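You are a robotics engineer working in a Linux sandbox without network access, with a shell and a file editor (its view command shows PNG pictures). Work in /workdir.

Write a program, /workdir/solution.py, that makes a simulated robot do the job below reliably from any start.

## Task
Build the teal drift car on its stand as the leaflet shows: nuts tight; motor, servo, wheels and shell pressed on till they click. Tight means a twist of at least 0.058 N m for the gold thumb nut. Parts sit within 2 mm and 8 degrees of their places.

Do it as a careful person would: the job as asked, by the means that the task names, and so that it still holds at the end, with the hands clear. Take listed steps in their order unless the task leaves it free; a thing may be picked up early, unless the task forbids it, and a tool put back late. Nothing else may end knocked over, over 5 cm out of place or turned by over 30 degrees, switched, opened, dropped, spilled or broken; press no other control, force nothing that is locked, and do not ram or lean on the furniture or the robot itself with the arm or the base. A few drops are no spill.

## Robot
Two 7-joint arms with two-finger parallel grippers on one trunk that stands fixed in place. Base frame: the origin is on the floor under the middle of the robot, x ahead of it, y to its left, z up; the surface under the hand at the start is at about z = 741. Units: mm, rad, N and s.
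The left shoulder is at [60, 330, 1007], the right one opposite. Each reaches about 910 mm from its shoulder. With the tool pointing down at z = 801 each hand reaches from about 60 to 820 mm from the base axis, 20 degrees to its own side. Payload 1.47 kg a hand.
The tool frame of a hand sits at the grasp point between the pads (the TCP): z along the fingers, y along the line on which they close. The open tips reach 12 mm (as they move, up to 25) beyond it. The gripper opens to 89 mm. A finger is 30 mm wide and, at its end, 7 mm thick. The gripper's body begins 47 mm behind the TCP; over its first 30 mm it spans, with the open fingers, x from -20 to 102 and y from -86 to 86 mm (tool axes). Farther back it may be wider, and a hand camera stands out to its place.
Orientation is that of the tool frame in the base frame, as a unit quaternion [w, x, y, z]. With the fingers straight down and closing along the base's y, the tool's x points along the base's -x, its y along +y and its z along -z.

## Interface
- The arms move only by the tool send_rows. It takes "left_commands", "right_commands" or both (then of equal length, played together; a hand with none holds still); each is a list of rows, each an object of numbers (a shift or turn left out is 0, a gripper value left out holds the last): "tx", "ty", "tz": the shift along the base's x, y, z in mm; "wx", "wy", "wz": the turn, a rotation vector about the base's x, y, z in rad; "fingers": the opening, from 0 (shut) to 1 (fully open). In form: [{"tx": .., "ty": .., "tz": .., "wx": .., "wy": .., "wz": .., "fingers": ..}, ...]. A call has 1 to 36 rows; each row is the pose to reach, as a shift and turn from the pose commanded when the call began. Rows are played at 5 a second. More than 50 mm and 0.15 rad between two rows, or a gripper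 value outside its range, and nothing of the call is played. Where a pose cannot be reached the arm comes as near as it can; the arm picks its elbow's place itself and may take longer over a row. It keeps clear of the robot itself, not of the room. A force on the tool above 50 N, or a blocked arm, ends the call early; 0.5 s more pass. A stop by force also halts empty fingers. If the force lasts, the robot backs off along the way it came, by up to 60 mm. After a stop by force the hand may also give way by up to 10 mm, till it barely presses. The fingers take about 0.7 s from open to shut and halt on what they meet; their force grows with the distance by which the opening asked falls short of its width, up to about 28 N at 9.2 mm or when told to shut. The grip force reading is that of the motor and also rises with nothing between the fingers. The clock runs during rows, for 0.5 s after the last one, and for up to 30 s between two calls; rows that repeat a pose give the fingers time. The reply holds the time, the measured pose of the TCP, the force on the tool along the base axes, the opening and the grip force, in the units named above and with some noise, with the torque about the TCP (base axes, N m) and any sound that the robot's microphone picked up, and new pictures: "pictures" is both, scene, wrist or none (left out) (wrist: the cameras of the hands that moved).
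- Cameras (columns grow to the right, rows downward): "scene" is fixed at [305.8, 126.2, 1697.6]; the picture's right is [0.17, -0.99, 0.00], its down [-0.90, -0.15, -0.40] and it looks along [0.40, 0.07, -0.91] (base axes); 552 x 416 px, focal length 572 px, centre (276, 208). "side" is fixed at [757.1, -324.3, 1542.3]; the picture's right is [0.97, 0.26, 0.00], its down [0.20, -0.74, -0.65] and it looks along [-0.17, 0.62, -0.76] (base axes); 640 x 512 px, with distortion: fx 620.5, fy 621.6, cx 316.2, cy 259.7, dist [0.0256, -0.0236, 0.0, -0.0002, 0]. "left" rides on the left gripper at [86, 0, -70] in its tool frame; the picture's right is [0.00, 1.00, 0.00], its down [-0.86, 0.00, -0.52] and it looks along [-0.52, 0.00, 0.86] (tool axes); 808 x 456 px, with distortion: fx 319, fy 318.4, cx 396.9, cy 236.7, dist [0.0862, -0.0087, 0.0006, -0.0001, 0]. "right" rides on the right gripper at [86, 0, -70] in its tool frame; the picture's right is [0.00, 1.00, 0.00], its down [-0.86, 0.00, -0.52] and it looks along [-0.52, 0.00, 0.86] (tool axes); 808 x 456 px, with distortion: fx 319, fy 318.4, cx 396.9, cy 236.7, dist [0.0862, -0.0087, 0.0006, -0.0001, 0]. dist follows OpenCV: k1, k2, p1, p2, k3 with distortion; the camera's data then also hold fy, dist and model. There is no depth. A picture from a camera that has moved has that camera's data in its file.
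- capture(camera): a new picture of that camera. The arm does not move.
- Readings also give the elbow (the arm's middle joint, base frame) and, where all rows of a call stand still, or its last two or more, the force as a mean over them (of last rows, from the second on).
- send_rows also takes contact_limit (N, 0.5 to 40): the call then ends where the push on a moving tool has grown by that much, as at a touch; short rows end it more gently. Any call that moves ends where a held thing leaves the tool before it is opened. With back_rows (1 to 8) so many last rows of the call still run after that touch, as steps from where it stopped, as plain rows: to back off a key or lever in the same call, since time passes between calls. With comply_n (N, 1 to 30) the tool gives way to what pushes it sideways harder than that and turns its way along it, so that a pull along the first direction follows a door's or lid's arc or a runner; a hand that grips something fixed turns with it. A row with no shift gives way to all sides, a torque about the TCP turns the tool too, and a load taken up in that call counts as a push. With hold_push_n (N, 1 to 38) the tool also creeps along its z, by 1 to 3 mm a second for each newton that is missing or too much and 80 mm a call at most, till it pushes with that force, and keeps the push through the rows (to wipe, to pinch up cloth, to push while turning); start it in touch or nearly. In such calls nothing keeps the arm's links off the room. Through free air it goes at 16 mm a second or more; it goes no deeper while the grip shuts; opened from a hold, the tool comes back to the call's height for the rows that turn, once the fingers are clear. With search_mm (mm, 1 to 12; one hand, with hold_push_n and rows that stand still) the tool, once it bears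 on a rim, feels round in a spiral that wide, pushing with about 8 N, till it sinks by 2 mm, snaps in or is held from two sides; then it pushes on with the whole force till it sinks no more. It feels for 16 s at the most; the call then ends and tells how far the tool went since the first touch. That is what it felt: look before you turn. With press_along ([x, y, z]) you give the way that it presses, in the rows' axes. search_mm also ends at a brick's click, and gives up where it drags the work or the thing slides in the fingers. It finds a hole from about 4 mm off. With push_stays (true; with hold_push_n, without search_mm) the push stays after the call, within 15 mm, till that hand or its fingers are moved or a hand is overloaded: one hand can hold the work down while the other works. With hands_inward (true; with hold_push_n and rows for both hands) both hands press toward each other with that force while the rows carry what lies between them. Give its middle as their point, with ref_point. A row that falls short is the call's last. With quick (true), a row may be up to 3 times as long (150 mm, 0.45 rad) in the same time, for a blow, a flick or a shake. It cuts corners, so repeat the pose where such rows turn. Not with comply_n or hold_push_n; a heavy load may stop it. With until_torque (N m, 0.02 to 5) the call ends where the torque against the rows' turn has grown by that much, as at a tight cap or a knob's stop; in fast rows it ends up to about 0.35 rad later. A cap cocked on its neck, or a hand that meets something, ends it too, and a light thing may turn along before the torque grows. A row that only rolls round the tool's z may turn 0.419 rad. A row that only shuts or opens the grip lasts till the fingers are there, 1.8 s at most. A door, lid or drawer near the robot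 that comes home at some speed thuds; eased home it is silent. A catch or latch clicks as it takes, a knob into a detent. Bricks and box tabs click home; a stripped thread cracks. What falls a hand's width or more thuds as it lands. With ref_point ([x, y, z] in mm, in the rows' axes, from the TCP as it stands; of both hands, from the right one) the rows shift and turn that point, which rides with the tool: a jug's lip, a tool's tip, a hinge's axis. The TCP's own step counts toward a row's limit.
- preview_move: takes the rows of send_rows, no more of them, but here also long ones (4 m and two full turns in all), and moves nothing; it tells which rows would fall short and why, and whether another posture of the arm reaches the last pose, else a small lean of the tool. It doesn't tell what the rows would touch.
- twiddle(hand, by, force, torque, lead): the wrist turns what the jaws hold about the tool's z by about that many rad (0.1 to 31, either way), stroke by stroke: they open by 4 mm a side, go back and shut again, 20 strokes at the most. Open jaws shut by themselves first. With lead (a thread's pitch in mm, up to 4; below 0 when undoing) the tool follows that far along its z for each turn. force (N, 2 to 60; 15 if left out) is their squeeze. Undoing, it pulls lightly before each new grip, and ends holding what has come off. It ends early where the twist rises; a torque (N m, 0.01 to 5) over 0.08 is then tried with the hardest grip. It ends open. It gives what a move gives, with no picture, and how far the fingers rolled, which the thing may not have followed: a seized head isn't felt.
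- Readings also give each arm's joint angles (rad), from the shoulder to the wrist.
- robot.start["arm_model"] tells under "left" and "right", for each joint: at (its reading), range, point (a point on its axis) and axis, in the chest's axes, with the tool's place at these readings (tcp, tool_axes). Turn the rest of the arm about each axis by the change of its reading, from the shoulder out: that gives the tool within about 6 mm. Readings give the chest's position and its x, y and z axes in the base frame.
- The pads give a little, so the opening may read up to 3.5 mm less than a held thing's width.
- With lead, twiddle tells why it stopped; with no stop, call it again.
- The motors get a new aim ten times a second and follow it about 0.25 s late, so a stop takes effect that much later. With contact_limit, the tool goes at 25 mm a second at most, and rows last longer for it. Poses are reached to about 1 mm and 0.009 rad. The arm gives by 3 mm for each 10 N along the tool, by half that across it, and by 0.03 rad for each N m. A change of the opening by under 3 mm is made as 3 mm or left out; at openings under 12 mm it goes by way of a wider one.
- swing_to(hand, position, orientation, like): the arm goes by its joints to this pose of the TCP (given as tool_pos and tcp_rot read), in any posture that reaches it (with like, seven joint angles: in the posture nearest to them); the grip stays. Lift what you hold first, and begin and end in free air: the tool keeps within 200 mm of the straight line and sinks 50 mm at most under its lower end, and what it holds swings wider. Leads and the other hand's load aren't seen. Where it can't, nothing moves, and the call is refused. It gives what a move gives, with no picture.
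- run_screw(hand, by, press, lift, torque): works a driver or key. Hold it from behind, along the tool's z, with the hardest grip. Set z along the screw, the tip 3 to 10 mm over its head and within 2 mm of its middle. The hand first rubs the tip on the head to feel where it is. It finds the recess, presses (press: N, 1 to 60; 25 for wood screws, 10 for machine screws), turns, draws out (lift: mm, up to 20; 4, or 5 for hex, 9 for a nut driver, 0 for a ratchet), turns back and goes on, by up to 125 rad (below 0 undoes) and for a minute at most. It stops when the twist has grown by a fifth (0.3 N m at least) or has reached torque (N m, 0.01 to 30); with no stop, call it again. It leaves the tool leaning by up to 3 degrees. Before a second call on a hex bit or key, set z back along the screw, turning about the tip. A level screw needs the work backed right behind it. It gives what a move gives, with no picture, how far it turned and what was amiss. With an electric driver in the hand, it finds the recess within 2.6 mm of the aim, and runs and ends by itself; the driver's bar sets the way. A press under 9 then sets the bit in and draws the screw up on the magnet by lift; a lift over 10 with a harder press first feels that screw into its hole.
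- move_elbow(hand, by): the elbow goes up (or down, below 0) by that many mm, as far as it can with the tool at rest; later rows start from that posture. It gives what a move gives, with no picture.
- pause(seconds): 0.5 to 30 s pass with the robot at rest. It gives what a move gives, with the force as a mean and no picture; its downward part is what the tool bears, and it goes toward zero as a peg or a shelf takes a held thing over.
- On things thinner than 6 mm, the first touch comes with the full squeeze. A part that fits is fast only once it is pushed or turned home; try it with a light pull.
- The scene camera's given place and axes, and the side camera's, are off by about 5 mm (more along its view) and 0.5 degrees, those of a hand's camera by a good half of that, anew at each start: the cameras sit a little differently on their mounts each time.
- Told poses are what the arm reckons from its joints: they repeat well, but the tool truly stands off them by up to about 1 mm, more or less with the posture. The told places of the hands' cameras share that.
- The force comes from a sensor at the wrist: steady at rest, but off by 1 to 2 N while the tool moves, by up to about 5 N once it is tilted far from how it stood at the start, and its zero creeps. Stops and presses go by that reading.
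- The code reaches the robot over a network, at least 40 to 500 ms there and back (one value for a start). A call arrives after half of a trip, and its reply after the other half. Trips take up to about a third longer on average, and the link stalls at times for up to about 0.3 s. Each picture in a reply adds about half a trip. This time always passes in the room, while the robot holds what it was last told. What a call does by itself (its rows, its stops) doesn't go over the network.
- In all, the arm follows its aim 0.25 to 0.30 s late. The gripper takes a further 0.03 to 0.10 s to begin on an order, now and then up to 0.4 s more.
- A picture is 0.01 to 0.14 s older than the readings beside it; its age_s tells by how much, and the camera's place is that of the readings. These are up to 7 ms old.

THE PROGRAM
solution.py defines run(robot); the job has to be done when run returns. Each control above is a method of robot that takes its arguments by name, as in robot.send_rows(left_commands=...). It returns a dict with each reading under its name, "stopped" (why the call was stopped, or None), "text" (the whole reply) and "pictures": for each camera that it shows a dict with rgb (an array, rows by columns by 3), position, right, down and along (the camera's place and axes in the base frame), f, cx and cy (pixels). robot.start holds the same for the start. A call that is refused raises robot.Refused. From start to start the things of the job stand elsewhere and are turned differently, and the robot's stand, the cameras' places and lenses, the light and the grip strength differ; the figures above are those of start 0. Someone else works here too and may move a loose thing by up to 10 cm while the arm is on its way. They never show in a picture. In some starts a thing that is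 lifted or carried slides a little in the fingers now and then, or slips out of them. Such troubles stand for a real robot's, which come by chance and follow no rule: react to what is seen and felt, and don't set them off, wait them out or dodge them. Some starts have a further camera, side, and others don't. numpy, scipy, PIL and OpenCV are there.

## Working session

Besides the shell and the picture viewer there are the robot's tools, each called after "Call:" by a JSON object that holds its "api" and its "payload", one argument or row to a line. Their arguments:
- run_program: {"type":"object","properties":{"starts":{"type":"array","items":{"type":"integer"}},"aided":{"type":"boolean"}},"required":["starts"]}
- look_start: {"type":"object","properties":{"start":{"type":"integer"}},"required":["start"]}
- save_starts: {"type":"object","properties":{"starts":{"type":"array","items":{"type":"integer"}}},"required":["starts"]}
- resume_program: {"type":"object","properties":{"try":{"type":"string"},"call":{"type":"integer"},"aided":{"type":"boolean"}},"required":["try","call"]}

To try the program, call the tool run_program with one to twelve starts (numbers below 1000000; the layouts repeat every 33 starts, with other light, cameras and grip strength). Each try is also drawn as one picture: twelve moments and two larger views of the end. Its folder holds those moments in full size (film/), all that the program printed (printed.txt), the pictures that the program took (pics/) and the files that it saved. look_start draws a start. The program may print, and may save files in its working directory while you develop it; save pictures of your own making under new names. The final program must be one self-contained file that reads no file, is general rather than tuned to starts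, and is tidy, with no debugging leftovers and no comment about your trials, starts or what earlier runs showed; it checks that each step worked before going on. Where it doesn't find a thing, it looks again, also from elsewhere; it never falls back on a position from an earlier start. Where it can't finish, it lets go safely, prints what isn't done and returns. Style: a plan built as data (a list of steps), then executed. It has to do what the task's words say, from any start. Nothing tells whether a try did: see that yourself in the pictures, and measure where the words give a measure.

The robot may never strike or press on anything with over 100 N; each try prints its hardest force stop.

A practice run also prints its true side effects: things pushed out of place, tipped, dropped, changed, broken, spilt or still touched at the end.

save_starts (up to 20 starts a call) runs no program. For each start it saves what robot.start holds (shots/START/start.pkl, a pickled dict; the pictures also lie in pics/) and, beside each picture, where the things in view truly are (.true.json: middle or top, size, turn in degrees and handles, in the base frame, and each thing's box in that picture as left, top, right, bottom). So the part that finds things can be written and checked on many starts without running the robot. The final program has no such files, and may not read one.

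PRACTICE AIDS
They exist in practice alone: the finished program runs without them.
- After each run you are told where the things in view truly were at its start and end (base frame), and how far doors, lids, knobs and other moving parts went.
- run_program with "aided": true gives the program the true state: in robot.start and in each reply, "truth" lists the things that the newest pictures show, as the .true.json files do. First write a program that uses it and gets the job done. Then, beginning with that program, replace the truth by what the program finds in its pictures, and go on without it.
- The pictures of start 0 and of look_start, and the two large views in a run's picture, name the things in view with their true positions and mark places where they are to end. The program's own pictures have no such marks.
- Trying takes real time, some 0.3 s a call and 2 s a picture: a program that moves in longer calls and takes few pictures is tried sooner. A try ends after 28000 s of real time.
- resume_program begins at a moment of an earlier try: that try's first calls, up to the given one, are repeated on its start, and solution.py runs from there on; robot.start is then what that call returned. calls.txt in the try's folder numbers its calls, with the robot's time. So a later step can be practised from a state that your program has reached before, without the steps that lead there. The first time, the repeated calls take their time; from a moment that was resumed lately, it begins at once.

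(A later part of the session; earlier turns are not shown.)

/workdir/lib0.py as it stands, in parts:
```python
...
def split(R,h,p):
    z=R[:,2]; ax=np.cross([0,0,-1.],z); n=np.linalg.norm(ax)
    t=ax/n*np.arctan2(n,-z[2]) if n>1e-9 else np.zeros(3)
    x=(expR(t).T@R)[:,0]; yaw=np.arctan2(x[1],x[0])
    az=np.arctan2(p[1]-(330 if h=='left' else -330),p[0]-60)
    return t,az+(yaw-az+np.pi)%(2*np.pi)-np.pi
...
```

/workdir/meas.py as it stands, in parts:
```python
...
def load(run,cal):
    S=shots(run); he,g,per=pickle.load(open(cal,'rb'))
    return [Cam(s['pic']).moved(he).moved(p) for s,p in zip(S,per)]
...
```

```bash
cd /workdir && for f in runs/023_start35 runs/023_start57 runs/027_start48 runs/030_start147; do echo == $f; grep -n -B8 -A4 "HEARD pop" $f/notes.txt | cut -c1-200; done
```

```text
== runs/023_start35
220-[419 785s]   car [ 0.16  0.06  0.24 -0.02  0.   -1.55] 0.68
221-[422 791s]   felt [ 0.16 -0.75  0.44] [-0.5 -3.9  0.4] []
222-[423 793s]   push 8 [ 0.26 -0.65  0.44] [ 0.  -7.5  0.9] []
223-[424 794s]   push 12 [ 0.06 -0.45  0.14] [  1.1 -12.4   1.2] []
224-[425 796s]   push 16 [ 0.06 -0.45  0.34] [ -0.6 -14.3   3.4] []
225-[426 798s]   push 20 [-0.14  1.65 -0.56] [ -0.1 -16.5   3.4] []
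226-[427 799s]    HEARD snap
227-[427 799s]   push 24 [ 0.46  3.75 -0.66] [ -1.3 -20.7   4.6] ['snap']
228:[428 802s]    HEARD pop
229-[430 806s] == press the rear left wheel on
230-[430 806s] TROUBLE the wheel cannot be taken
231-[444 833s] stock shell(780,236,762) rack(613,14,747) rack(586,340,746) rest(681,72,748) wheel(956,415,752 TIPPED)
232-[444 833s] TROUBLE the wheel cannot be taken
== runs/023_start57
235-[449 647s]   felt [ 0.03 -0.23  0.05] [ 0.1 -2.6 -0.6] []
236-[450 648s]   push 8 [-0.07  0.17 -0.45] [ 0.6 -6.9  0.4] []
237-[451 650s]   push 12 [-0.07  0.27 -0.75] [  0.7 -11.6   1. ] []
238-[452 651s]   push 16 [-0.07  0.47 -0.85] [ -1.1 -14.3   3.4] []
239-[453 652s]   push 20 [ 0.03  3.07 -2.05] [ -0.8 -16.1   3.1] []
240-[454 653s]   push 24 [ 0.03  3.47 -2.15] [ -0.7 -21.9   4.7] []
241-[455 654s]    HEARD snap
242-[455 654s]   push 28 [ 0.33  4.47 -1.75] [ -1.6 -26.2   5.5] ['snap']
243:[456 657s]    HEARD pop
244-[458 661s] == press the rear left wheel on
245-[458 661s]  take wheel left at [614.84 242.14 757.79] cost 1.2 axis 0 off 8 depth 3.0 tilt 0 open +12
246-[463 669s]   shows 0.36
247-[463 669s]   hover [ 0.05 -0.21 -0.15  0.12 -0.22  0.09]
== runs/027_start48
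88-[265 544s]   car [-0.2  -0.01  0.   -0.   -0.   -0.16] 0.36
89-[267 546s]   held [0.09 0.02 0.41] [-0.05  0.35  0.41] 0.58 61.60
90-[267 546s]   car [-0.33 -0.    0.01 -0.   -0.   -0.17] 0.91
91-[270 553s]   felt [ 0.53 -0.31  1.8 ] [-0.3  0.1  4.1] []
92-[271 554s]   push 8 [ 0.63 -0.31  1.6 ] [-1.   0.4  8.9] []
93-[272 556s]   push 12 [ 0.33 -0.21  1.6 ] [ 1.3  0.1 10.5] []
94-[273 557s]    HEARD snap
95-[273 557s]   push 16 [ 0.43 -0.11  0.8 ] [-0.2 -0.5 15.7] ['snap']
96:[274 559s]    HEARD pop
97-[278 567s] END cpu 328.88 wall 1300.04
== runs/030_start147
256-[458 986s]   car [ 0.08 -0.16  0.21  0.    0.08 -0.91] 0.68
257-[461 991s]   felt [-0.11 -0.98  1.23] [ 0.2 -4.4 -0.2] []
258-[462 993s]   push 8 [-0.01 -0.98  1.03] [ 0.5 -7.2  1.5] []
259-[463 994s]   push 12 [-0.11 -0.78  0.73] [  0.4 -10.7   2.3] []
260-[464 995s]   push 16 [ 0.19 -0.58  0.53] [ -2.  -14.6   3.1] []
261-[465 996s]   push 20 [-0.11  2.72 -0.67] [ -1.1 -15.3   4.1] []
262-[466 998s]    HEARD snap
263-[466 998s]   push 24 [ 0.09  4.22 -0.67] [ -2.8 -20.9   5.3] ['snap']
264:[467 1000s]    HEARD pop
265-[469 1004s] == press the rear left wheel on
266-[469 1004s]  relocating to [520.   -74.6  755.14] [ 87.75 -23.51 -23.51] 1.92 None
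267-[476 1021s] calibrated right [ 0.66  2.46  3.37 -0.08 -0.43  0.13] 741.01 401 3
268-[476 1021s]  take wheel right at [664.41 -59.74 759.48] cost 1.5 axis 0 off -0 depth 4.5 tilt 0 open +12
```

```bash
cd /workdir && cat > /tmp/pop.py <<'E'
import pickle, numpy as np, sys
np.set_printoptions(precision=2, suppress=True, linewidth=200)
for d,n in (('023_start35',428),('023_start57',456),('027_start48',274),('030_start147',467)):
    L=pickle.load(open(f'runs/{d}/log.pkl','rb'))
    k=[i for i,(a,b,r) in enumerate(L) if 'pop' in str(r.get('heard'))][0]
    print('==',d,k,len(L))
    for a,b,r in L[k-3:k+3]:
        rows=b.get('left_commands')
        print(a, len(rows) if rows else '', np.array([rows[-1].get(x,0) for x in ('tx','ty','tz','wx','wy','wz')]) if rows else b, r.get('left_tool_pos'), r.get('left_wrist_force'), r.get('left_ft_torque'), r.get('left_gripper_width'), r.get('heard'), r.get('stopped'))
    print(L[k][2]['text'][:600])
E
python3 /tmp/pop.py; ls runs/027_start48 runs/023_start57 | head -60
```

```text
== 023_start35 427 524
send_rows 3 [ 0.45  3.01 -1.45  0.    0.01  0.  ] [608.6, 137.0, 827.2] [-0.4, -14.0, 2.7] [-0.32, 0.09, -0.01] 24.8 None None
send_rows 3 [ 0.33  4.28 -1.04  0.    0.    0.01] [608.4, 139.1, 826.3] [0.1, -16.2, 2.7] [-0.27, 0.14, 0.0] 24.8 None None
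send_rows 4 [ 0.59  5.81 -1.64  0.01  0.    0.01] [609.0, 141.2, 826.2] [-1.1, -20.4, 3.9] [-0.36, 0.14, 0.2] 24.8 snap None
send_rows 8 [ -2.2  -17.43   5.    -0.01  -0.01  -0.03] [608.5, 139.6, 825.8] [0.7, -4.5, -1.4] [-0.14, 0.02, 0.0] 24.8 pop None
send_rows 2 [0. 0. 0. 0. 0. 0.] [608.4, 139.4, 826.1] [0.5, -0.4, -0.7] [-0.03, 0.05, 0.01] 30.1 None None
send_rows 9 [  0. -20.  35.   0.   0.   0.] [608.3, 121.9, 860.7] [0.2, -0.1, -0.5] [0.02, 0.02, 0.0] 30.1 None None
time_s: 801.7
left_tool_pos: [608.5, 139.6, 825.8]
left_tcp_rot: [-0.006, 0.715, 0.699, 0.009]
left_wrist_force: [0.7, -4.5, -1.4]
left_ft_torque: [-0.14, 0.02, 0.0]
left_gripper_width: 24.8
left_grip_force: 25.4
left_joint angles: [0.384, 0.527, -0.049, 1.744, 0.005, 0.873, 1.887]
left_elbow: [240.1, 259.8, 1234.0]
right_tool_pos: [400.2, -400.1, 999.8]
right_tcp_rot: [0.0, 1.0, 0.0, -0.001]
right_wrist_force: [-0.4, -0.2, 0.0]
right_ft_torque: [0.02, -0.05, -0.01]
right_gripper_width: 88.8
right_grip_force: 0.0
right_joint angles: [-0.206, -0.436, 0.003, 2.365, 0.0, 1.215, -0.204]
right_elbo
== 023_start57 455 565
send_rows 3 [ 0.35  4.17 -1.18  0.    0.    0.01] [608.9, 90.4, 824.9] [-1.5, -16.0, 2.4] [-0.36, -0.11, 0.03] 24.9 None None
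send_rows 4 [ 0.58  6.08 -2.15  0.    0.    0.01] [608.9, 90.8, 824.8] [-1.4, -21.8, 4.0] [-0.49, -0.1, 0.12] 24.9 None None
send_rows 3 [ 0.51  4.48 -1.26  0.01 -0.    0.  ] [609.2, 91.8, 825.2] [-2.3, -26.1, 4.8] [-0.68, -0.14, 0.39] 24.9 snap None
send_rows 9 [ -4.01 -22.17   6.73  -0.01  -0.01  -0.04] [608.4, 90.1, 824.8] [1.1, -5.7, 0.1] [-0.08, -0.15, 0.05] 24.9 pop None
send_rows 2 [0. 0. 0. 0. 0. 0.] [608.6, 89.8, 824.9] [-0.3, -0.9, -0.7] [-0.04, -0.12, 0.02] 30.0 None None
send_rows 9 [  0. -20.  35.   0.   0.   0.] [608.7, 73.4, 858.7] [-1.0, -0.2, -1.4] [0.02, -0.15, 0.0] 30.0 None None
time_s: 656.8
left_tool_pos: [608.4, 90.1, 824.8]
left_tcp_rot: [0.007, -0.701, 0.713, 0.004]
left_wrist_force: [1.1, -5.7, 0.1]
left_ft_torque: [-0.08, -0.15, 0.05]
left_gripper_width: 24.9
left_grip_force: 24.6
left_joint angles: [0.394, 0.586, 0.028, 1.648, -0.038, 0.911, -1.147]
left_elbow: [250.1, 249.9, 1222.2]
right_tool_pos: [400.1, -400.0, 999.6]
right_tcp_rot: [0.0, 1.0, 0.001, 0.001]
right_wrist_force: [-0.1, 0.2, -0.4]
right_ft_torque: [-0.03, 0.0, -0.02]
right_gripper_width: 88.7
right_grip_force: 0.1
right_joint angles: [-0.178, -0.44, -0.021, 2.37, -0.01, 1.21, -0.195]
right_elb
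== 027_start48 273 278
send_rows 3 [-1.15  0.4  -3.26  0.    0.01  0.  ] [653.4, 125.1, 829.2] [-1.0, 0.7, 9.0] [-0.05, 0.05, 0.0] 61.6 None None
send_rows 3 [-1.19  0.47 -2.82  0.    0.01  0.  ] [653.1, 125.2, 829.2] [1.3, 0.4, 10.6] [-0.01, -0.06, -0.04] 61.6 None None
send_rows 3 [-0.86  0.82 -4.13  0.    0.   -0.  ] [653.2, 125.3, 828.4] [-0.2, -0.2, 15.8] [-0.04, -0.01, 0.02] 61.6 snap None
send_rows 6 [ 4.01 -1.91 12.73 -0.01 -0.02 -0.  ] [653.2, 125.3, 829.2] [-0.6, 0.7, 2.2] [-0.05, -0.02, 0.01] 61.6 pop None
send_rows 2 [0. 0. 0. 0. 0. 0.] [653.1, 125.4, 828.2] [-0.1, 0.5, 0.0] [-0.07, -0.02, 0.01] 66.7 None None
send_rows 6 [ 0.  0. 35.  0.  0.  0.] [653.1, 125.6, 862.7] [0.1, 0.4, 0.1] [-0.06, 0.02, 0.0] 66.7 None None
time_s: 559.1
left_tool_pos: [653.2, 125.3, 829.2]
left_tcp_rot: [-0.002, 1.0, 0.002, -0.001]
left_wrist_force: [-0.6, 0.7, 2.2]
left_ft_torque: [-0.05, -0.02, 0.01]
left_gripper_width: 61.6
left_grip_force: 26.8
left_joint angles: [0.328, 0.677, 0.007, 1.484, -0.009, 0.984, 0.342]
left_elbow: [271.9, 256.8, 1202.0]
right_tool_pos: [400.0, -399.9, 1000.2]
right_tcp_rot: [0.0, 1.0, 0.0, 0.0]
right_wrist_force: [-0.4, -0.2, 0.4]
right_ft_torque: [0.02, -0.05, -0.01]
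right_gripper_width: 88.9
right_grip_force: 0.0
right_joint angles: [-0.169, -0.438, -0.03, 2.367, -0.012, 1.213, -0.192]
right_elb
== 030_start147 466 545
send_rows 3 [ 0.88  4.2  -1.12  0.01  0.    0.01] [609.3, 87.6, 828.0] [-3.1, -15.1, 2.8] [-0.19, -0.13, 0.02] 24.8 None None
send_rows 3 [-0.27  3.78 -1.73  0.    0.   -0.  ] [609.0, 90.9, 826.8] [-2.2, -15.8, 3.8] [-0.2, -0.16, 0.0] 24.8 None None
send_rows 4 [ 0.79  6.53 -1.69  0.01  0.    0.  ] [609.2, 92.4, 826.8] [-3.9, -21.4, 5.0] [-0.38, -0.13, 0.28] 24.8 snap None
send_rows 8 [ -3.73 -18.03   5.67  -0.01  -0.01  -0.03] [608.5, 90.7, 826.7] [0.2, -4.9, -0.9] [-0.03, -0.23, 0.02] 24.8 pop None
send_rows 2 [0. 0. 0. 0. 0. 0.] [608.6, 90.4, 826.8] [-0.9, -1.1, -0.1] [0.05, -0.2, 0.0] 30.0 None None
send_rows 9 [  0. -20.  35.   0.   0.   0.] [608.5, 73.7, 861.0] [-1.1, -0.3, -0.3] [0.06, -0.17, 0.0] 30.0 None None
time_s: 1000.0
left_tool_pos: [608.5, 90.7, 826.7]
left_tcp_rot: [0.004, -0.701, 0.713, 0.001]
left_wrist_force: [0.2, -4.9, -0.9]
left_ft_torque: [-0.03, -0.23, 0.02]
left_gripper_width: 24.8
left_grip_force: 25.4
left_joint angles: [0.384, 0.581, 0.035, 1.651, -0.033, 0.909, -1.154]
left_elbow: [249.0, 250.9, 1223.0]
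right_tool_pos: [330.2, -540.3, 1020.0]
right_tcp_rot: [0.0, 1.0, -0.001, -0.003]
right_wrist_force: [0.3, -0.4, -0.8]
right_ft_torque: [0.07, 0.05, 0.0]
right_gripper_width: 88.8
right_grip_force: 0.0
right_joint angles: [-0.627, -0.461, -0.028, 2.327, -0.016, 1.279, -0.644]
ri
runs/023_start57:
calls.txt
film
film.png
log.pkl
notes.txt
pics
printed.txt
solution.py
state_0031_over.pkl
state_0049_step1.pkl
state_0085_over.pkl
state_0104_step2.pkl
state_0146_over.pkl
state_0152_step3.pkl
state_0188_over.pkl
state_0195_step4.pkl
state_0275_over.pkl
state_0285_step5.pkl
state_0302_over.pkl
state_0308_step6.pkl
state_0324_over.pkl
state_0331_step7.pkl
state_0347_over.pkl
state_0354_step8.pkl
state_0372_over.pkl
state_0380_step9.pkl
state_0423_over.pkl
state_0431_step10.pkl
state_0448_over.pkl
state_0458_step11.pkl

runs/027_start48:
calls.txt
film
film.png
log.pkl
notes.txt
pics
printed.txt
solution.py
state_0014_stock6.pkl
state_0055_stock18.pkl
state_0072_over.pkl
state_0078_step6.pkl
state_0130_stock39.pkl
state_0145_over.pkl
state_0152_step12.pkl
state_0253_stock80.pkl
state_0268_over.pkl
view001.pkl
view002.pkl
view003.pkl
view004.pkl
view005.pkl
view006.pkl
view007.pkl
view008.pkl
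view009.pkl
view010.pkl
```

```bash
cd /workdir && cat > /tmp/snaps.py <<'E'
import pickle, numpy as np, sys, glob, os
np.set_printoptions(precision=2, suppress=True, linewidth=250)
for f in sorted(glob.glob('runs/0*/log.pkl')):
    try: L=pickle.load(open(f,'rb'))
    except Exception: continue
    for k,(a,b,r) in enumerate(L):
        if 'snap' in str(r.get('heard')) and k+2<len(L) and r['left_gripper_width']>20 and 'left_tool_pos' in L[k+1][2] and 'left_tool_pos' in L[k-1][2]:
            p0,p1,p2=[np.array(L[j][2]['left_tool_pos']) for j in (k-1,k,k+1)]
            F0,F1,F2=[np.array(L[j][2]['left_wrist_force']) for j in (k-1,k,k+1)]
            T1,T2=[np.array(L[j][2]['left_ft_torque']) for j in (k,k+1)]
            print(f.split('/')[1][:13].ljust(13),k,'W' if r['left_gripper_width']<40 else 'S',int(p1[0]),'d',p1-p0,'back',p2-p1,'F0',round(np.linalg.norm(F0),1),'F1',F1,'T1',T1,'F2',F2,L[k+1][2].get('heard') or '')
E
python3 /tmp/snaps.py > /tmp/snaps.txt; wc -l /tmp/snaps.txt; grep " S " /tmp/snaps.txt; grep " W " /tmp/snaps.txt | awk '{print}' | grep "F1 \[ *-\?[0-9.]* *-" | tail -45
```

```text
101 /tmp/snaps.txt
016_start43   95 S 652 d [ 0.   0.1 -1.1] back [0. 0. 0.] F0 11.5 F1 [-0.9  1.  13.1] T1 [-0.06 -0.18 -0.08] F2 [-0.6 -0.1 17.4] 
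022_start10   583 S 653 d [ 0.1 -0.1 -0.8] back [-0.2  0.   0.2] F0 9.9 F1 [-1.2  0.5 13.6] T1 [-0.14 -0.18  0.05] F2 [-0.7  0.4  0.5] 
022_start11   554 S 653 d [-0.1 -0.1 -1.1] back [0.1 0.  0.2] F0 7.9 F1 [ 0.1 -2.4 11.3] T1 [ 0.31 -0.04  0.03] F2 [ 0.4 -2.   1.4] 
022_start24   513 S 653 d [-0.3  0.4 -1.1] back [-0.3  0.1  0.1] F0 8.3 F1 [-1.6  1.  10.4] T1 [ 0.   -0.34  0.01] F2 [-0.6  0.6  0.3] 
022_start3    513 S 653 d [ 0.1  0.2 -1.2] back [ 0.3 -0.3  0.1] F0 7.6 F1 [2.3 0.6 7. ] T1 [-0.13 -0.23 -0.01] F2 [0.  0.2 2. ] 
022_start4    539 S 655 d [ 0.1  0.1 -0.6] back [0.1 0.2 0.3] F0 10.6 F1 [ 0.6 -0.2 13.5] T1 [ 0.19 -0.1  -0.16] F2 [-0.9  1.6  2.7] 
023_start13   531 S 653 d [ 0.2  0.2 -1.2] back [ 0.  -0.1  0.1] F0 10.2 F1 [-1.3  0.8 13.7] T1 [-0.04 -0.05  0.03] F2 [ 2.6 -0.5 -1.5] 
023_start17   628 S 653 d [-0.3  0.  -0.9] back [-0.7  0.   0. ] F0 7.2 F1 [-0.9  0.6 10.1] T1 [ 0.06 -0.05  0.07] F2 [1.2 0.7 0.4] 
027_start48   272 S 653 d [ 0.1  0.1 -0.8] back [0.  0.  0.8] F0 10.7 F1 [-0.2 -0.2 15.8] T1 [-0.04 -0.01  0.02] F2 [-0.6  0.7  2.2] pop
030_start133  640 S 655 d [-0.3  0.2 -1.1] back [-0.2  0.1  0.1] F0 11.9 F1 [-0.8 -0.3 14.4] T1 [-0.09 -0.11  0.17] F2 [ 0.2 -0.9  0.7] 
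030_start137  649 S 694 d [-0.1 -0.2 -1. ] back [-0.1  0.5  0.2] F0 9.8 F1 [-0.8  0.1 14.8] T1 [ 0.17 -0.2   0.02] F2 [ 1.4 -1.1  2. ] 
030_start140  471 S 648 d [-0.5  0.1 -0.4] back [0.2 0.3 0.2] F0 11.0 F1 [-0.4  1.  14.4] T1 [ 0.   -0.27 -0.01] F2 [-0.9  0.3  2.1] 
030_start144  510 S 705 d [-0.3  0.4 -1. ] back [-0.1  0.   0.1] F0 8.4 F1 [-2.4  0.2 11.7] T1 [ 0.   -0.34  0.  ] F2 [-1.3  0.6  1.6] 
030_start147  539 S 653 d [ 0.   0.1 -1.5] back [0.  0.4 0.5] F0 5.8 F1 [-0.6 -0.5 10.8] T1 [ 0.22 -0.19 -0.13] F2 [-0.8 -0.6  1. ] 
030_start151  596 S 648 d [-0.3  0.2 -0.9] back [0.1 0.1 0.2] F0 12.4 F1 [ 1.5  0.1 13.4] T1 [-0.15 -0.19 -0.03] F2 [-1.4 -1.5  2.8] 
022_start24   393 W 608 d [ 0.  -1.   0.5] back [ 0.   0.2 -0.2] F0 15.9 F1 [-2.  19.6  1.2] T1 [ 0.23 -0.03  0.04] F2 [-1.3  4.9  1.2] 
022_start24   450 W 614 d [-0.3  1.1  0.4] back [ 0.1 -0.5  0. ] F0 14.2 F1 [ -2.2 -16.9   1. ] T1 [-0.5  -0.07  0.18] F2 [ 1.9 -4.3 -1.3] 
022_start24   482 W 700 d [-0.2  0.9  0.4] back [-0.3 -0.6 -0.4] F0 13.7 F1 [ -1.5 -17.6   0.7] T1 [-0.5  -0.15  0.06] F2 [-0.8 -3.4 -0.1] 
022_start3    402 W 614 d [-0.4 -1.4  0.2] back [ 0.4  1.1 -0.7] F0 14.9 F1 [-0.7 20.1  0.1] T1 [ 0.27  0.09 -0.07] F2 [-0.8  3.1 -2. ] 
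022_start3    430 W 701 d [ 0.1 -1.1  0.3] back [-0.5  0.7 -0.3] F0 11.7 F1 [-0.4 15.5 -0.2] T1 [ 0.25  0.02 -0.04] F2 [-0.5  3.2 -1.7] 
022_start3    458 W 614 d [0.1 1.3 0.2] back [-0.2 -0.7  0.1] F0 13.3 F1 [ -2.4 -18.    0.5] T1 [-0.51  0.1   0.13] F2 [ 0.6 -3.2 -1.1] 
022_start3    486 W 701 d [0.3 1.  0.6] back [-1.  -0.8 -0.5] F0 10.9 F1 [ -1.9 -13.2   0.4] T1 [-0.49 -0.05  0.03] F2 [ 1.4 -3.  -1.3] 
022_start4    427 W 608 d [-0.2 -1.   0.3] back [0.  0.5 0.1] F0 15.4 F1 [-1.2 18.7  0.7] T1 [0.41 0.06 0.02] F2 [ 2.2  2.7 -1.5] 
022_start4    483 W 609 d [0.6 0.8 0.2] back [-0.2 -0.5 -0.1] F0 14.5 F1 [ -2.9 -17.4   1.5] T1 [-0.41 -0.05  0.  ] F2 [ 1.5 -4.7 -0.1] 
022_start4    510 W 700 d [0.1 1.1 0.1] back [-0.7 -0.7 -0.6] F0 10.1 F1 [ -2.4 -14.2   1.3] T1 [-0.38 -0.07  0.06] F2 [ 0.  -2.2 -0.3] 
022_start6    407 W 608 d [-0.1 -2.2  0.7] back [ 0.1  0.6 -0.5] F0 14.9 F1 [-0.5 18.6  0.2] T1 [ 0.35  0.02 -0.02] F2 [ 0.9  2.7 -0.1] 
022_start7    438 W 614 d [-0.4  1.7  0.4] back [ 0.1 -0.7 -0.4] F0 14.2 F1 [ -0.6 -17.   -0.4] T1 [-0.48  0.08  0.11] F2 [ 0.3 -1.9  0.5] 
023_start13   460 W 608 d [0.  0.7 0.1] back [ 0.  -0.4 -0.1] F0 13.8 F1 [ -1.4 -16.4   3.3] T1 [-0.46 -0.09  0.01] F2 [ 1.8 -2.9 -1.6] 
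023_start13   481 W 700 d [0.  1.2 0.1] back [-0.1 -0.4  0. ] F0 9.4 F1 [  0.2 -13.5   1.8] T1 [-0.49 -0.06  0.07] F2 [-1.8 -1.  -0.4] 
023_start17   518 W 609 d [ 0.2  1.1 -0.1] back [-0.1 -0.4  0. ] F0 14.6 F1 [ -2.  -16.9   5. ] T1 [-0.34  0.03  0.01] F2 [ 1.  -3.2  0.1] 
023_start17   603 W 700 d [0.3 0.9 0.3] back [-0.3 -0.5 -0.2] F0 10.8 F1 [  0.9 -14.3   1.7] T1 [-0.39  0.05  0.07] F2 [ 1.7 -2.   0.7] 
023_start35   426 W 609 d [ 0.6  2.1 -0.1] back [-0.5 -1.6 -0.4] F0 16.4 F1 [ -1.1 -20.4   3.9] T1 [-0.36  0.14  0.2 ] F2 [ 0.7 -4.5 -1.4] pop
023_start36   563 W 608 d [0.  0.9 0. ] back [ 0.  -0.5 -0.1] F0 16.2 F1 [ -1.8 -18.9   4.1] T1 [-0.04  0.09  0.02] F2 [-0.6 -4.9  1.1] 
023_start57   454 W 609 d [0.3 1.  0.4] back [-0.8 -1.7 -0.4] F0 22.2 F1 [ -2.3 -26.1   4.8] T1 [-0.68 -0.14  0.39] F2 [ 1.1 -5.7  0.1] pop
026_start35   358 W 608 d [-0.1  4.3 -0.6] back [ 0.1 -0.5 -0.1] F0 17.7 F1 [ -1.  -18.3   4. ] T1 [-0.33  0.04 -0.04] F2 [ 0.9 -3.1  0.4] 
027_start36   327 W 700 d [ 0.1 -0.9  0.2] back [-0.5  0.4 -0.2] F0 9.4 F1 [-0.4 12.6  3.3] T1 [ 0.54 -0.06 -0.04] F2 [-1.3  0.  -0.5] 
027_start36   541 W 608 d [-0.2  1.1  0. ] back [ 0.  -0.5  0. ] F0 17.4 F1 [ -0.5 -19.5   3.9] T1 [-0.06  0.04 -0.02] F2 [ 1.3 -5.6  0.4] 
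027_start37   298 W 608 d [0.2 1.4 0. ] back [ 0.  -0.4 -0.2] F0 15.4 F1 [ -1.5 -17.5   5.4] T1 [-0.13  0.02  0.05] F2 [ 0.2 -2.3 -0.4] 
027_start37   397 W 700 d [-0.2  1.   0.2] back [ 0.1 -0.5 -0.3] F0 10.7 F1 [  1.7 -14.    2.7] T1 [-0.35 -0.06  0.04] F2 [-0.6 -2.2  0.1] 
027_start43   214 W 609 d [-0.1 -1.1  0.3] back [ 0.2  0.8 -0.3] F0 15.2 F1 [-0.7 18.4  3.8] T1 [0.31 0.01 0.04] F2 [-0.1  3.1 -1.1] 
027_start43   536 W 609 d [-0.2  2.4 -0.1] back [ 0.2 -0.4 -0.2] F0 18.3 F1 [ -1.  -20.5   4.9] T1 [-0.37 -0.04 -0.01] F2 [-0.2 -3.8  0.3] 
027_start43   702 W 700 d [-0.3  0.7  0. ] back [-0.1 -0.6 -0.5] F0 14.6 F1 [ -0.3 -18.8   3.6] T1 [-0.35 -0.01  0.04] F2 [ 0.4 -3.1 -1.2] 
027_start44   291 W 700 d [ 0.1 -0.7 -0.2] back [-0.1  0.5 -0.2] F0 9.7 F1 [-0.3 13.3  2.8] T1 [ 0.48 -0.06 -0.03] F2 [-0.5  1.3 -1.1] 
027_start44   433 W 609 d [ 0.2  2.  -0.6] back [-0.1 -0.1  0. ] F0 16.5 F1 [ -2.2 -17.    4.3] T1 [-0.32  0.06  0.  ] F2 [ 2.1 -4.3  0.5] 
030_start133  589 W 608 d [-0.1  0.7  0.2] back [-0.2 -0.4 -0.2] F0 14.5 F1 [ -4.2 -16.9   4.4] T1 [-0.5   0.11  0.07] F2 [ 0.5 -2.1  1.5] 
030_start133  615 W 700 d [-0.1  1.1  0.1] back [ 0.1 -0.6 -0.4] F0 10.4 F1 [ -0.7 -14.1   4. ] T1 [-0.36 -0.03  0.1 ] F2 [-0.3 -1.6  1.3] 
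030_start137  488 W 658 d [ 0.3  2.8 -0.5] back [ 0.  -0.4  0. ] F0 16.2 F1 [ -1.7 -16.    4.5] T1 [-0.19  0.03 -0.02] F2 [ 1.4 -2.6 -0.5] 
030_start137  623 W 750 d [-0.1  1.   0.2] back [ 0.3 -0.6 -0.1] F0 11.8 F1 [  1.3 -16.    2.9] T1 [-0.2  0.   0. ] F2 [-1.2 -1.8  2. ] 
030_start140  421 W 614 d [0.3 1.  0. ] back [ 0.  -0.6 -0.2] F0 15.0 F1 [ -1.9 -16.8   4.2] T1 [-0.37 -0.01  0.11] F2 [-0.4 -2.8  1.9] 
030_start140  445 W 700 d [0.  0.7 0.1] back [-0.5 -0.6 -0.2] F0 10.9 F1 [ -1.9 -14.    3.9] T1 [-0.35  0.02  0.06] F2 [ 1.1 -1.5  0.4] 
030_start144  414 W 658 d [-0.1 -1.8  0.4] back [-0.1  0.7 -0.2] F0 17.6 F1 [-1.1 21.5  5.9] T1 [ 0.32 -0.09 -0.07] F2 [1.  4.  0.3] 
030_start144  438 W 750 d [-0.1 -2.8 -0.4] back [-0.2  0.5 -0.2] F0 15.5 F1 [-0.4 17.1  3.8] T1 [ 0.34 -0.12 -0.03] F2 [-1.   1.8  1. ] 
030_start144  462 W 659 d [ 0.1  3.1 -0.2] back [ 0.1 -0.5 -0.2] F0 15.1 F1 [ -1.4 -16.2   5.3] T1 [-0.32 -0.12 -0.02] F2 [ 1.5 -2.  -0.3] 
030_start144  484 W 751 d [0.  1.2 0.3] back [-0.2 -1.  -0.6] F0 11.7 F1 [ -0.2 -14.3   3.6] T1 [-0.32 -0.17  0.02] F2 [-1.5 -1.   0.7] 
030_start147  438 W 701 d [ 0.1 -1.5  0. ] back [-0.3  0.5 -0.1] F0 14.5 F1 [-0.4 16.9  4. ] T1 [ 0.44 -0.21 -0.04] F2 [-2.1  2.1  0.4] 
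030_start147  465 W 609 d [0.2 1.5 0. ] back [-0.7 -1.7 -0.1] F0 16.4 F1 [ -3.9 -21.4   5. ] T1 [-0.38 -0.13  0.28] F2 [ 0.2 -4.9 -0.9] pop
030_start147  513 W 701 d [-0.1  2.4 -0.4] back [-0.3 -0.5 -0.1] F0 15.8 F1 [ -2.4 -16.9   5.2] T1 [-0.16 -0.14  0.04] F2 [-0.3 -3.9 -0.4] 
030_start151  524 W 700 d [-0.3 -0.8  0.2] back [ 0.1  1.1 -0.5] F0 14.2 F1 [-1.  18.6  4.1] T1 [ 0.38 -0.1  -0.04] F2 [-0.1  2.3  0.2] 
030_start151  549 W 609 d [ 0.3  3.3 -0.5] back [-0.1 -0.3 -0.3] F0 19.0 F1 [ -1.9 -20.2   5.2] T1 [-0.27 -0.02  0.  ] F2 [ 1.4 -2.8  0.3] 
030_start151  571 W 700 d [-0.1  1.1  0.1] back [-0.4 -1.   0. ] F0 16.0 F1 [ -2.6 -16.9   5.5] T1 [-0.29 -0.01  0.08] F2 [ 1.5 -3.1 -0.5] 
```

```bash
cd /workdir && cp -r src /tmp/src_ctx10 && cat ed.py && ls runs/030_start147/state* && sed -n 225,300p runs/030_start147/notes.txt | cut -c1-170 && cat exp.py | head -30
```

```text
def sub(path, old, new, count=1):
    path = path if '/' in path or path.endswith('.py') else __import__('glob').glob(f'/workdir/src/{path}_*.py')[0]
    s=open(path).read()
    assert s.count(old)>=1, (path, old)
    assert count!=1 or s.count(old)==1, ('ambiguous', path, old)
    open(path,'w').write(s.replace(old,new,count))
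def cut(path, start, stop, new):
    path = path if '/' in path or path.endswith('.py') else __import__('glob').glob(f'/workdir/src/{path}_*.py')[0]
    s=open(path).read(); a=s.index(start); b=s.index(stop,a+1) if stop else len(s)
    open(path,'w').write(s[:a]+new+s[b:])
runs/030_start147/state_0043_over.pkl
runs/030_start147/state_0059_step1.pkl
runs/030_start147/state_0096_over.pkl
runs/030_start147/state_0112_step2.pkl
runs/030_start147/state_0150_over.pkl
runs/030_start147/state_0156_step3.pkl
runs/030_start147/state_0174_over.pkl
runs/030_start147/state_0180_step4.pkl
runs/030_start147/state_0199_over.pkl
runs/030_start147/state_0205_step5.pkl
runs/030_start147/state_0221_over.pkl
runs/030_start147/state_0226_step6.pkl
runs/030_start147/state_0243_over.pkl
runs/030_start147/state_0252_screw.pkl
runs/030_start147/state_0285_step7.pkl
runs/030_start147/state_0300_over.pkl
runs/030_start147/state_0309_screw.pkl
runs/030_start147/state_0390_step8.pkl
runs/030_start147/state_0408_over.pkl
runs/030_start147/state_0418_step9.pkl
runs/030_start147/state_0433_over.pkl
runs/030_start147/state_0442_step10.pkl
runs/030_start147/state_0459_over.pkl
runs/030_start147/state_0469_step11.pkl
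runs/030_start147/state_0509_over.pkl
runs/030_start147/state_0517_step12.pkl
runs/030_start147/state_0535_over.pkl
[413 923s]   push 12 [-0.27 -0.03 -1.09] [-0.5 11.6  1.8] []
[414 924s]   push 16 [-0.27 -0.13 -1.19] [-0.2 15.3  2.4] []
[415 925s]    HEARD snap
[415 925s]   push 20 [-0.57 -2.23 -1.49] [ 1.5 16.3  3.1] ['snap']
[418 931s] == press the rear right wheel on
[418 931s]  take wheel left at [631.64 231.63 759.4 ] cost 1.1 axis 0 off 4 depth 3.0 tilt 0 open +12
[421 936s]   shows 0.43
[421 936s]   hover [ 0.15 -0.2  -0.13 -0.06 -0.2   0.03]
[423 939s]   near [ 0.86  0.02  0.19 -0.   -0.09  0.  ] 0.97
[423 939s]   shows 0.49
[424 941s]   down [-0.49 -0.17 -0.03 -0.07  0.14  0.1 ] [ 0.1 -0.1 -0.1] None
[430 947s]   held [ 0.08 -0.08 -0.4 ] [-0.    0.57 -0.01] 0.60 24.80
[430 947s]   car [-0.05  0.03  0.06 -0.    0.1   1.19] 0.59
[432 949s]   held [-0.06 -0.07 -0.44] [-0.   -0.76 -0.02] 0.61 24.80
[432 949s]   car [-0.33 -0.38 -0.1   0.05  0.17  1.25] 0.55
[435 954s]   felt [0.56 0.67 1.48] [ 0.3  4.3 -0.2] []
[436 955s]   push 8 [0.56 0.67 0.88] [0.9 6.4 1. ] []
[437 957s]   push 12 [0.66 0.27 0.78] [ 0.3 11.3  2.2] []
[438 958s]   push 16 [0.76 0.17 0.98] [ 0.  14.9  2.4] []
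[439 959s]    HEARD snap
[439 959s]   push 20 [ 0.86 -1.33  0.98] [ 0.6 17.5  4.4] ['snap']
[442 965s] == press the front left wheel on
[442 965s]  take wheel left at [593.32 253.37 759.55] cost 1.4 axis 0 off 12 depth 4.5 tilt 0 open +12
[445 969s]   shows 0.40
[445 969s]   hover [ 0.06 -0.04 -0.01  0.06  0.04 -0.02]
[447 972s]   near [ 0.9   0.02  0.13 -0.    0.29  0.  ] 0.95
[447 972s]   shows 0.45
[448 974s]   down [-0.73 -0.01  0.2  -0.32  0.16 -0.32] [0.  0.1 0. ] None
[456 984s]   held [ 0.01 -0.09  0.13] [-0.    0.13 -0.04] 0.57 24.80
[456 984s]   car [-0.03 -0.1   0.01  0.06  0.08 -0.93] 0.67
[458 986s]   held [ 0.03 -0.14 -0.41] [-0.01 -0.17 -0.11] 0.63 24.80
[458 986s]   car [ 0.08 -0.16  0.21  0.    0.08 -0.91] 0.68
[461 991s]   felt [-0.11 -0.98  1.23] [ 0.2 -4.4 -0.2] []
[462 993s]   push 8 [-0.01 -0.98  1.03] [ 0.5 -7.2  1.5] []
[463 994s]   push 12 [-0.11 -0.78  0.73] [  0.4 -10.7   2.3] []
[464 995s]   push 16 [ 0.19 -0.58  0.53] [ -2.  -14.6   3.1] []
[465 996s]   push 20 [-0.11  2.72 -0.67] [ -1.1 -15.3   4.1] []
[466 998s]    HEARD snap
[466 998s]   push 24 [ 0.09  4.22 -0.67] [ -2.8 -20.9   5.3] ['snap']
[467 1000s]    HEARD pop
[469 1004s] == press the rear left wheel on
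[469 1004s]  relocating to [520.   -74.6  755.14] [ 87.75 -23.51 -23.51] 1.92 None
[476 1021s] calibrated right [ 0.66  2.46  3.37 -0.08 -0.43  0.13] 741.01 401 3
[476 1021s]  take wheel right at [664.41 -59.74 759.48] cost 1.5 axis 0 off -0 depth 4.5 tilt 0 open +12
[479 1028s]   shows 0.30
[479 1028s]   hover [ 0.    0.23  0.15  0.15 -0.34  0.03]
[481 1030s]   near [-0.22 -0.   -0.22  0.    0.46 -0.  ] 0.47
[481 1030s]   shows 0.25
[482 1032s]   down [-0.27 -0.67  0.03 -0.24 -0.39 -0.13] [-0.3  0.  -0.1] None
[488 1038s]   held [-0.48  0.11  0.12] [-0.   -1.54  0.02] 0.61 24.80
[490 1043s]   laid [ 0.09 -0.34 -0.61 -0.06 -0.26 -0.26] [-0.3 -0.3 -0.1] stop
[493 1049s]  take wheel left at [519.75 -74.35 755.14] cost 0.9 axis 0 off 8 depth 3.0 tilt 0 open +12
[496 1054s]   shows 0.42
[496 1054s]   options [np.float64(0.57)]
[496 1054s]   hover [ 0.91 -0.03  0.76  0.14 -0.87 -0.  ]
[498 1057s]   near [ 0.19 -0.02 -0.21  0.01  0.37 -0.  ] 1.00
[498 1057s]   shows 0.62
[499 1059s]   down [-0.89 -0.13 -0.47 -0.17 -0.25  0.22] [-0.4  0.   0. ] None
[506 1067s]   held [ 0.17 -0.13  0.44] [ 0.01 -0.08 -0.12] 0.58 24.80
[506 1067s]   car [-0.03  0.17  0.26 -0.02  0.14 -1.17] 0.63
[508 1070s]   held [ 0.08 -0.17  0.53] [ 0.01 -0.23 -0.05] 0.58 24.80
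[508 1070s]   car [ 0.03  0.13  0.22 -0.03  0.17 -1.12] 0.57
[510 1073s]   felt [0.37 0.41 0.23] [ 0.1 -1.5 -0.5] []
[511 1075s]   push 8 [ 0.47  0.81 -0.47] [ 0.5 -7.2  0.6] []
[512 1076s]   push 12 [ 0.57  0.91 -0.87] [  2.1 -12.3  -0.1] []
[513 1077s]   push 16 [ 0.77  1.21 -0.97] [ -0.3 -14.3   4. ] []
[514 1079s]    HEARD snap
[514 1079s]   push 20 [ 0.67  3.61 -1.37] [ -1.4 -16.    5.1] ['snap']
[517 1084s] == press the shell on
[517 1084s]  take shell left at [ 603.15 -167.57  763.18] cost 1.3 axis 1 off -0 depth 10.0 tilt 4 open +12
[520 1088s]   shows 0.60
[520 1088s]   options [np.float64(0.64), np.float64(0.07)]
[520 1088s]   hover [-0.76 -0.04 -0.09  0.02 -0.37 -0.03]
[522 1091s]   near [-0.07 -0.32 -0.11 -0.    0.05  0.26] 0.89
[522 1091s]   shows 0.59
[523 1092s]   down [ 0.26  0.17 -0.34  0.08 -0.09  0.24] [-0.1 -0.1  0.2] None


def experiment(robot):
    job = Builder(robot); route.job = job; job.find_stand(); room, arm = job.room, job.left
    rng = np.random.default_rng(start_number())
    for k in (0, 1, 2, 3, 4, 5, 6, 7, 8, 9, 10, 12):
        seat = PLAN[k].seat; kind = seat.kind; note('==', kind.name)
        try:
            things = [t for t in room.things if t.kind is kind and not getattr(t, 'done', 0)]
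            takes = [s for t in things[:2] for g in kind.grips for s in take_stances(arm, room, t, g, *grasps(kind, g, range(-30, 31, 10), (-6, 0, 6)))[:1]]
            if not takes: continue
            st = min(takes, key=lambda s: s.cost + rng.uniform(0, 2))
            if not job.take(st): continue
            thing = arm.load
            racks = [t for t in room.things if t.kind in (RACK, REST)]
            for _ in range(60):
                mode = rng.choice(['mat', 'car', 'rack'], p=[0.6, 0.2, 0.2] if kind not in (WHEEL, DECK) else [0.3, 0.1, 0.6])
                if kind is SHELL and mode == 'rack': continue
                spot = free_spots(room, thing, arm.model.shoulder)[rng.integers(3)][0] + Z * (kind.size / 2 + 12) if mode == 'mat' else \
                    room.car[:3, 3] + [rng.uniform(-55, 30), rng.uniform(-6, 6), 32 + kind.size / 4] if mode == 'car' else racks[rng.integers(len(racks))].middle + [*rng.uniform(-12, 12, 2), 22 + kind.size / 3]
                turn = rot(Z * rng.uniform(-3, 3)) @ FINGERS_DOWN @ rot(Y * rng.choice([-1, 1]) * rng.uniform(0.9, 1.3) * (1 if mode == 'mat' else 0.5)) @ rot(X * rng.uniform(-0.3, 0.3))
                tool = pose(spot - turn @ apply(thing.held, kind.middle), turn)
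                ob = room.obstacles()
                if ob.clearance(hand_spans(thing.grip.width, min(thing.grip.width + 15, 88)), tool[None])[0] > 3 and ob.clearance(kind.spans, (tool @ thing.held)[None])[0] > 3 and np.isfinite(arm_costs(arm, room, tool[None], shifted(tool, 40 * Z)[None])[0][0]):
                    job.go(arm, shifted(tool, 40 * Z)); arm.move(tool); break
            note('DROP', mode)
            job.let_go(arm, 15); room.things.remove(thing)
            arm.move(shifted(arm.aim, 40 * Z))
        except Trouble as t:
            note('TROUBLE', t); job.rise(arm)
```

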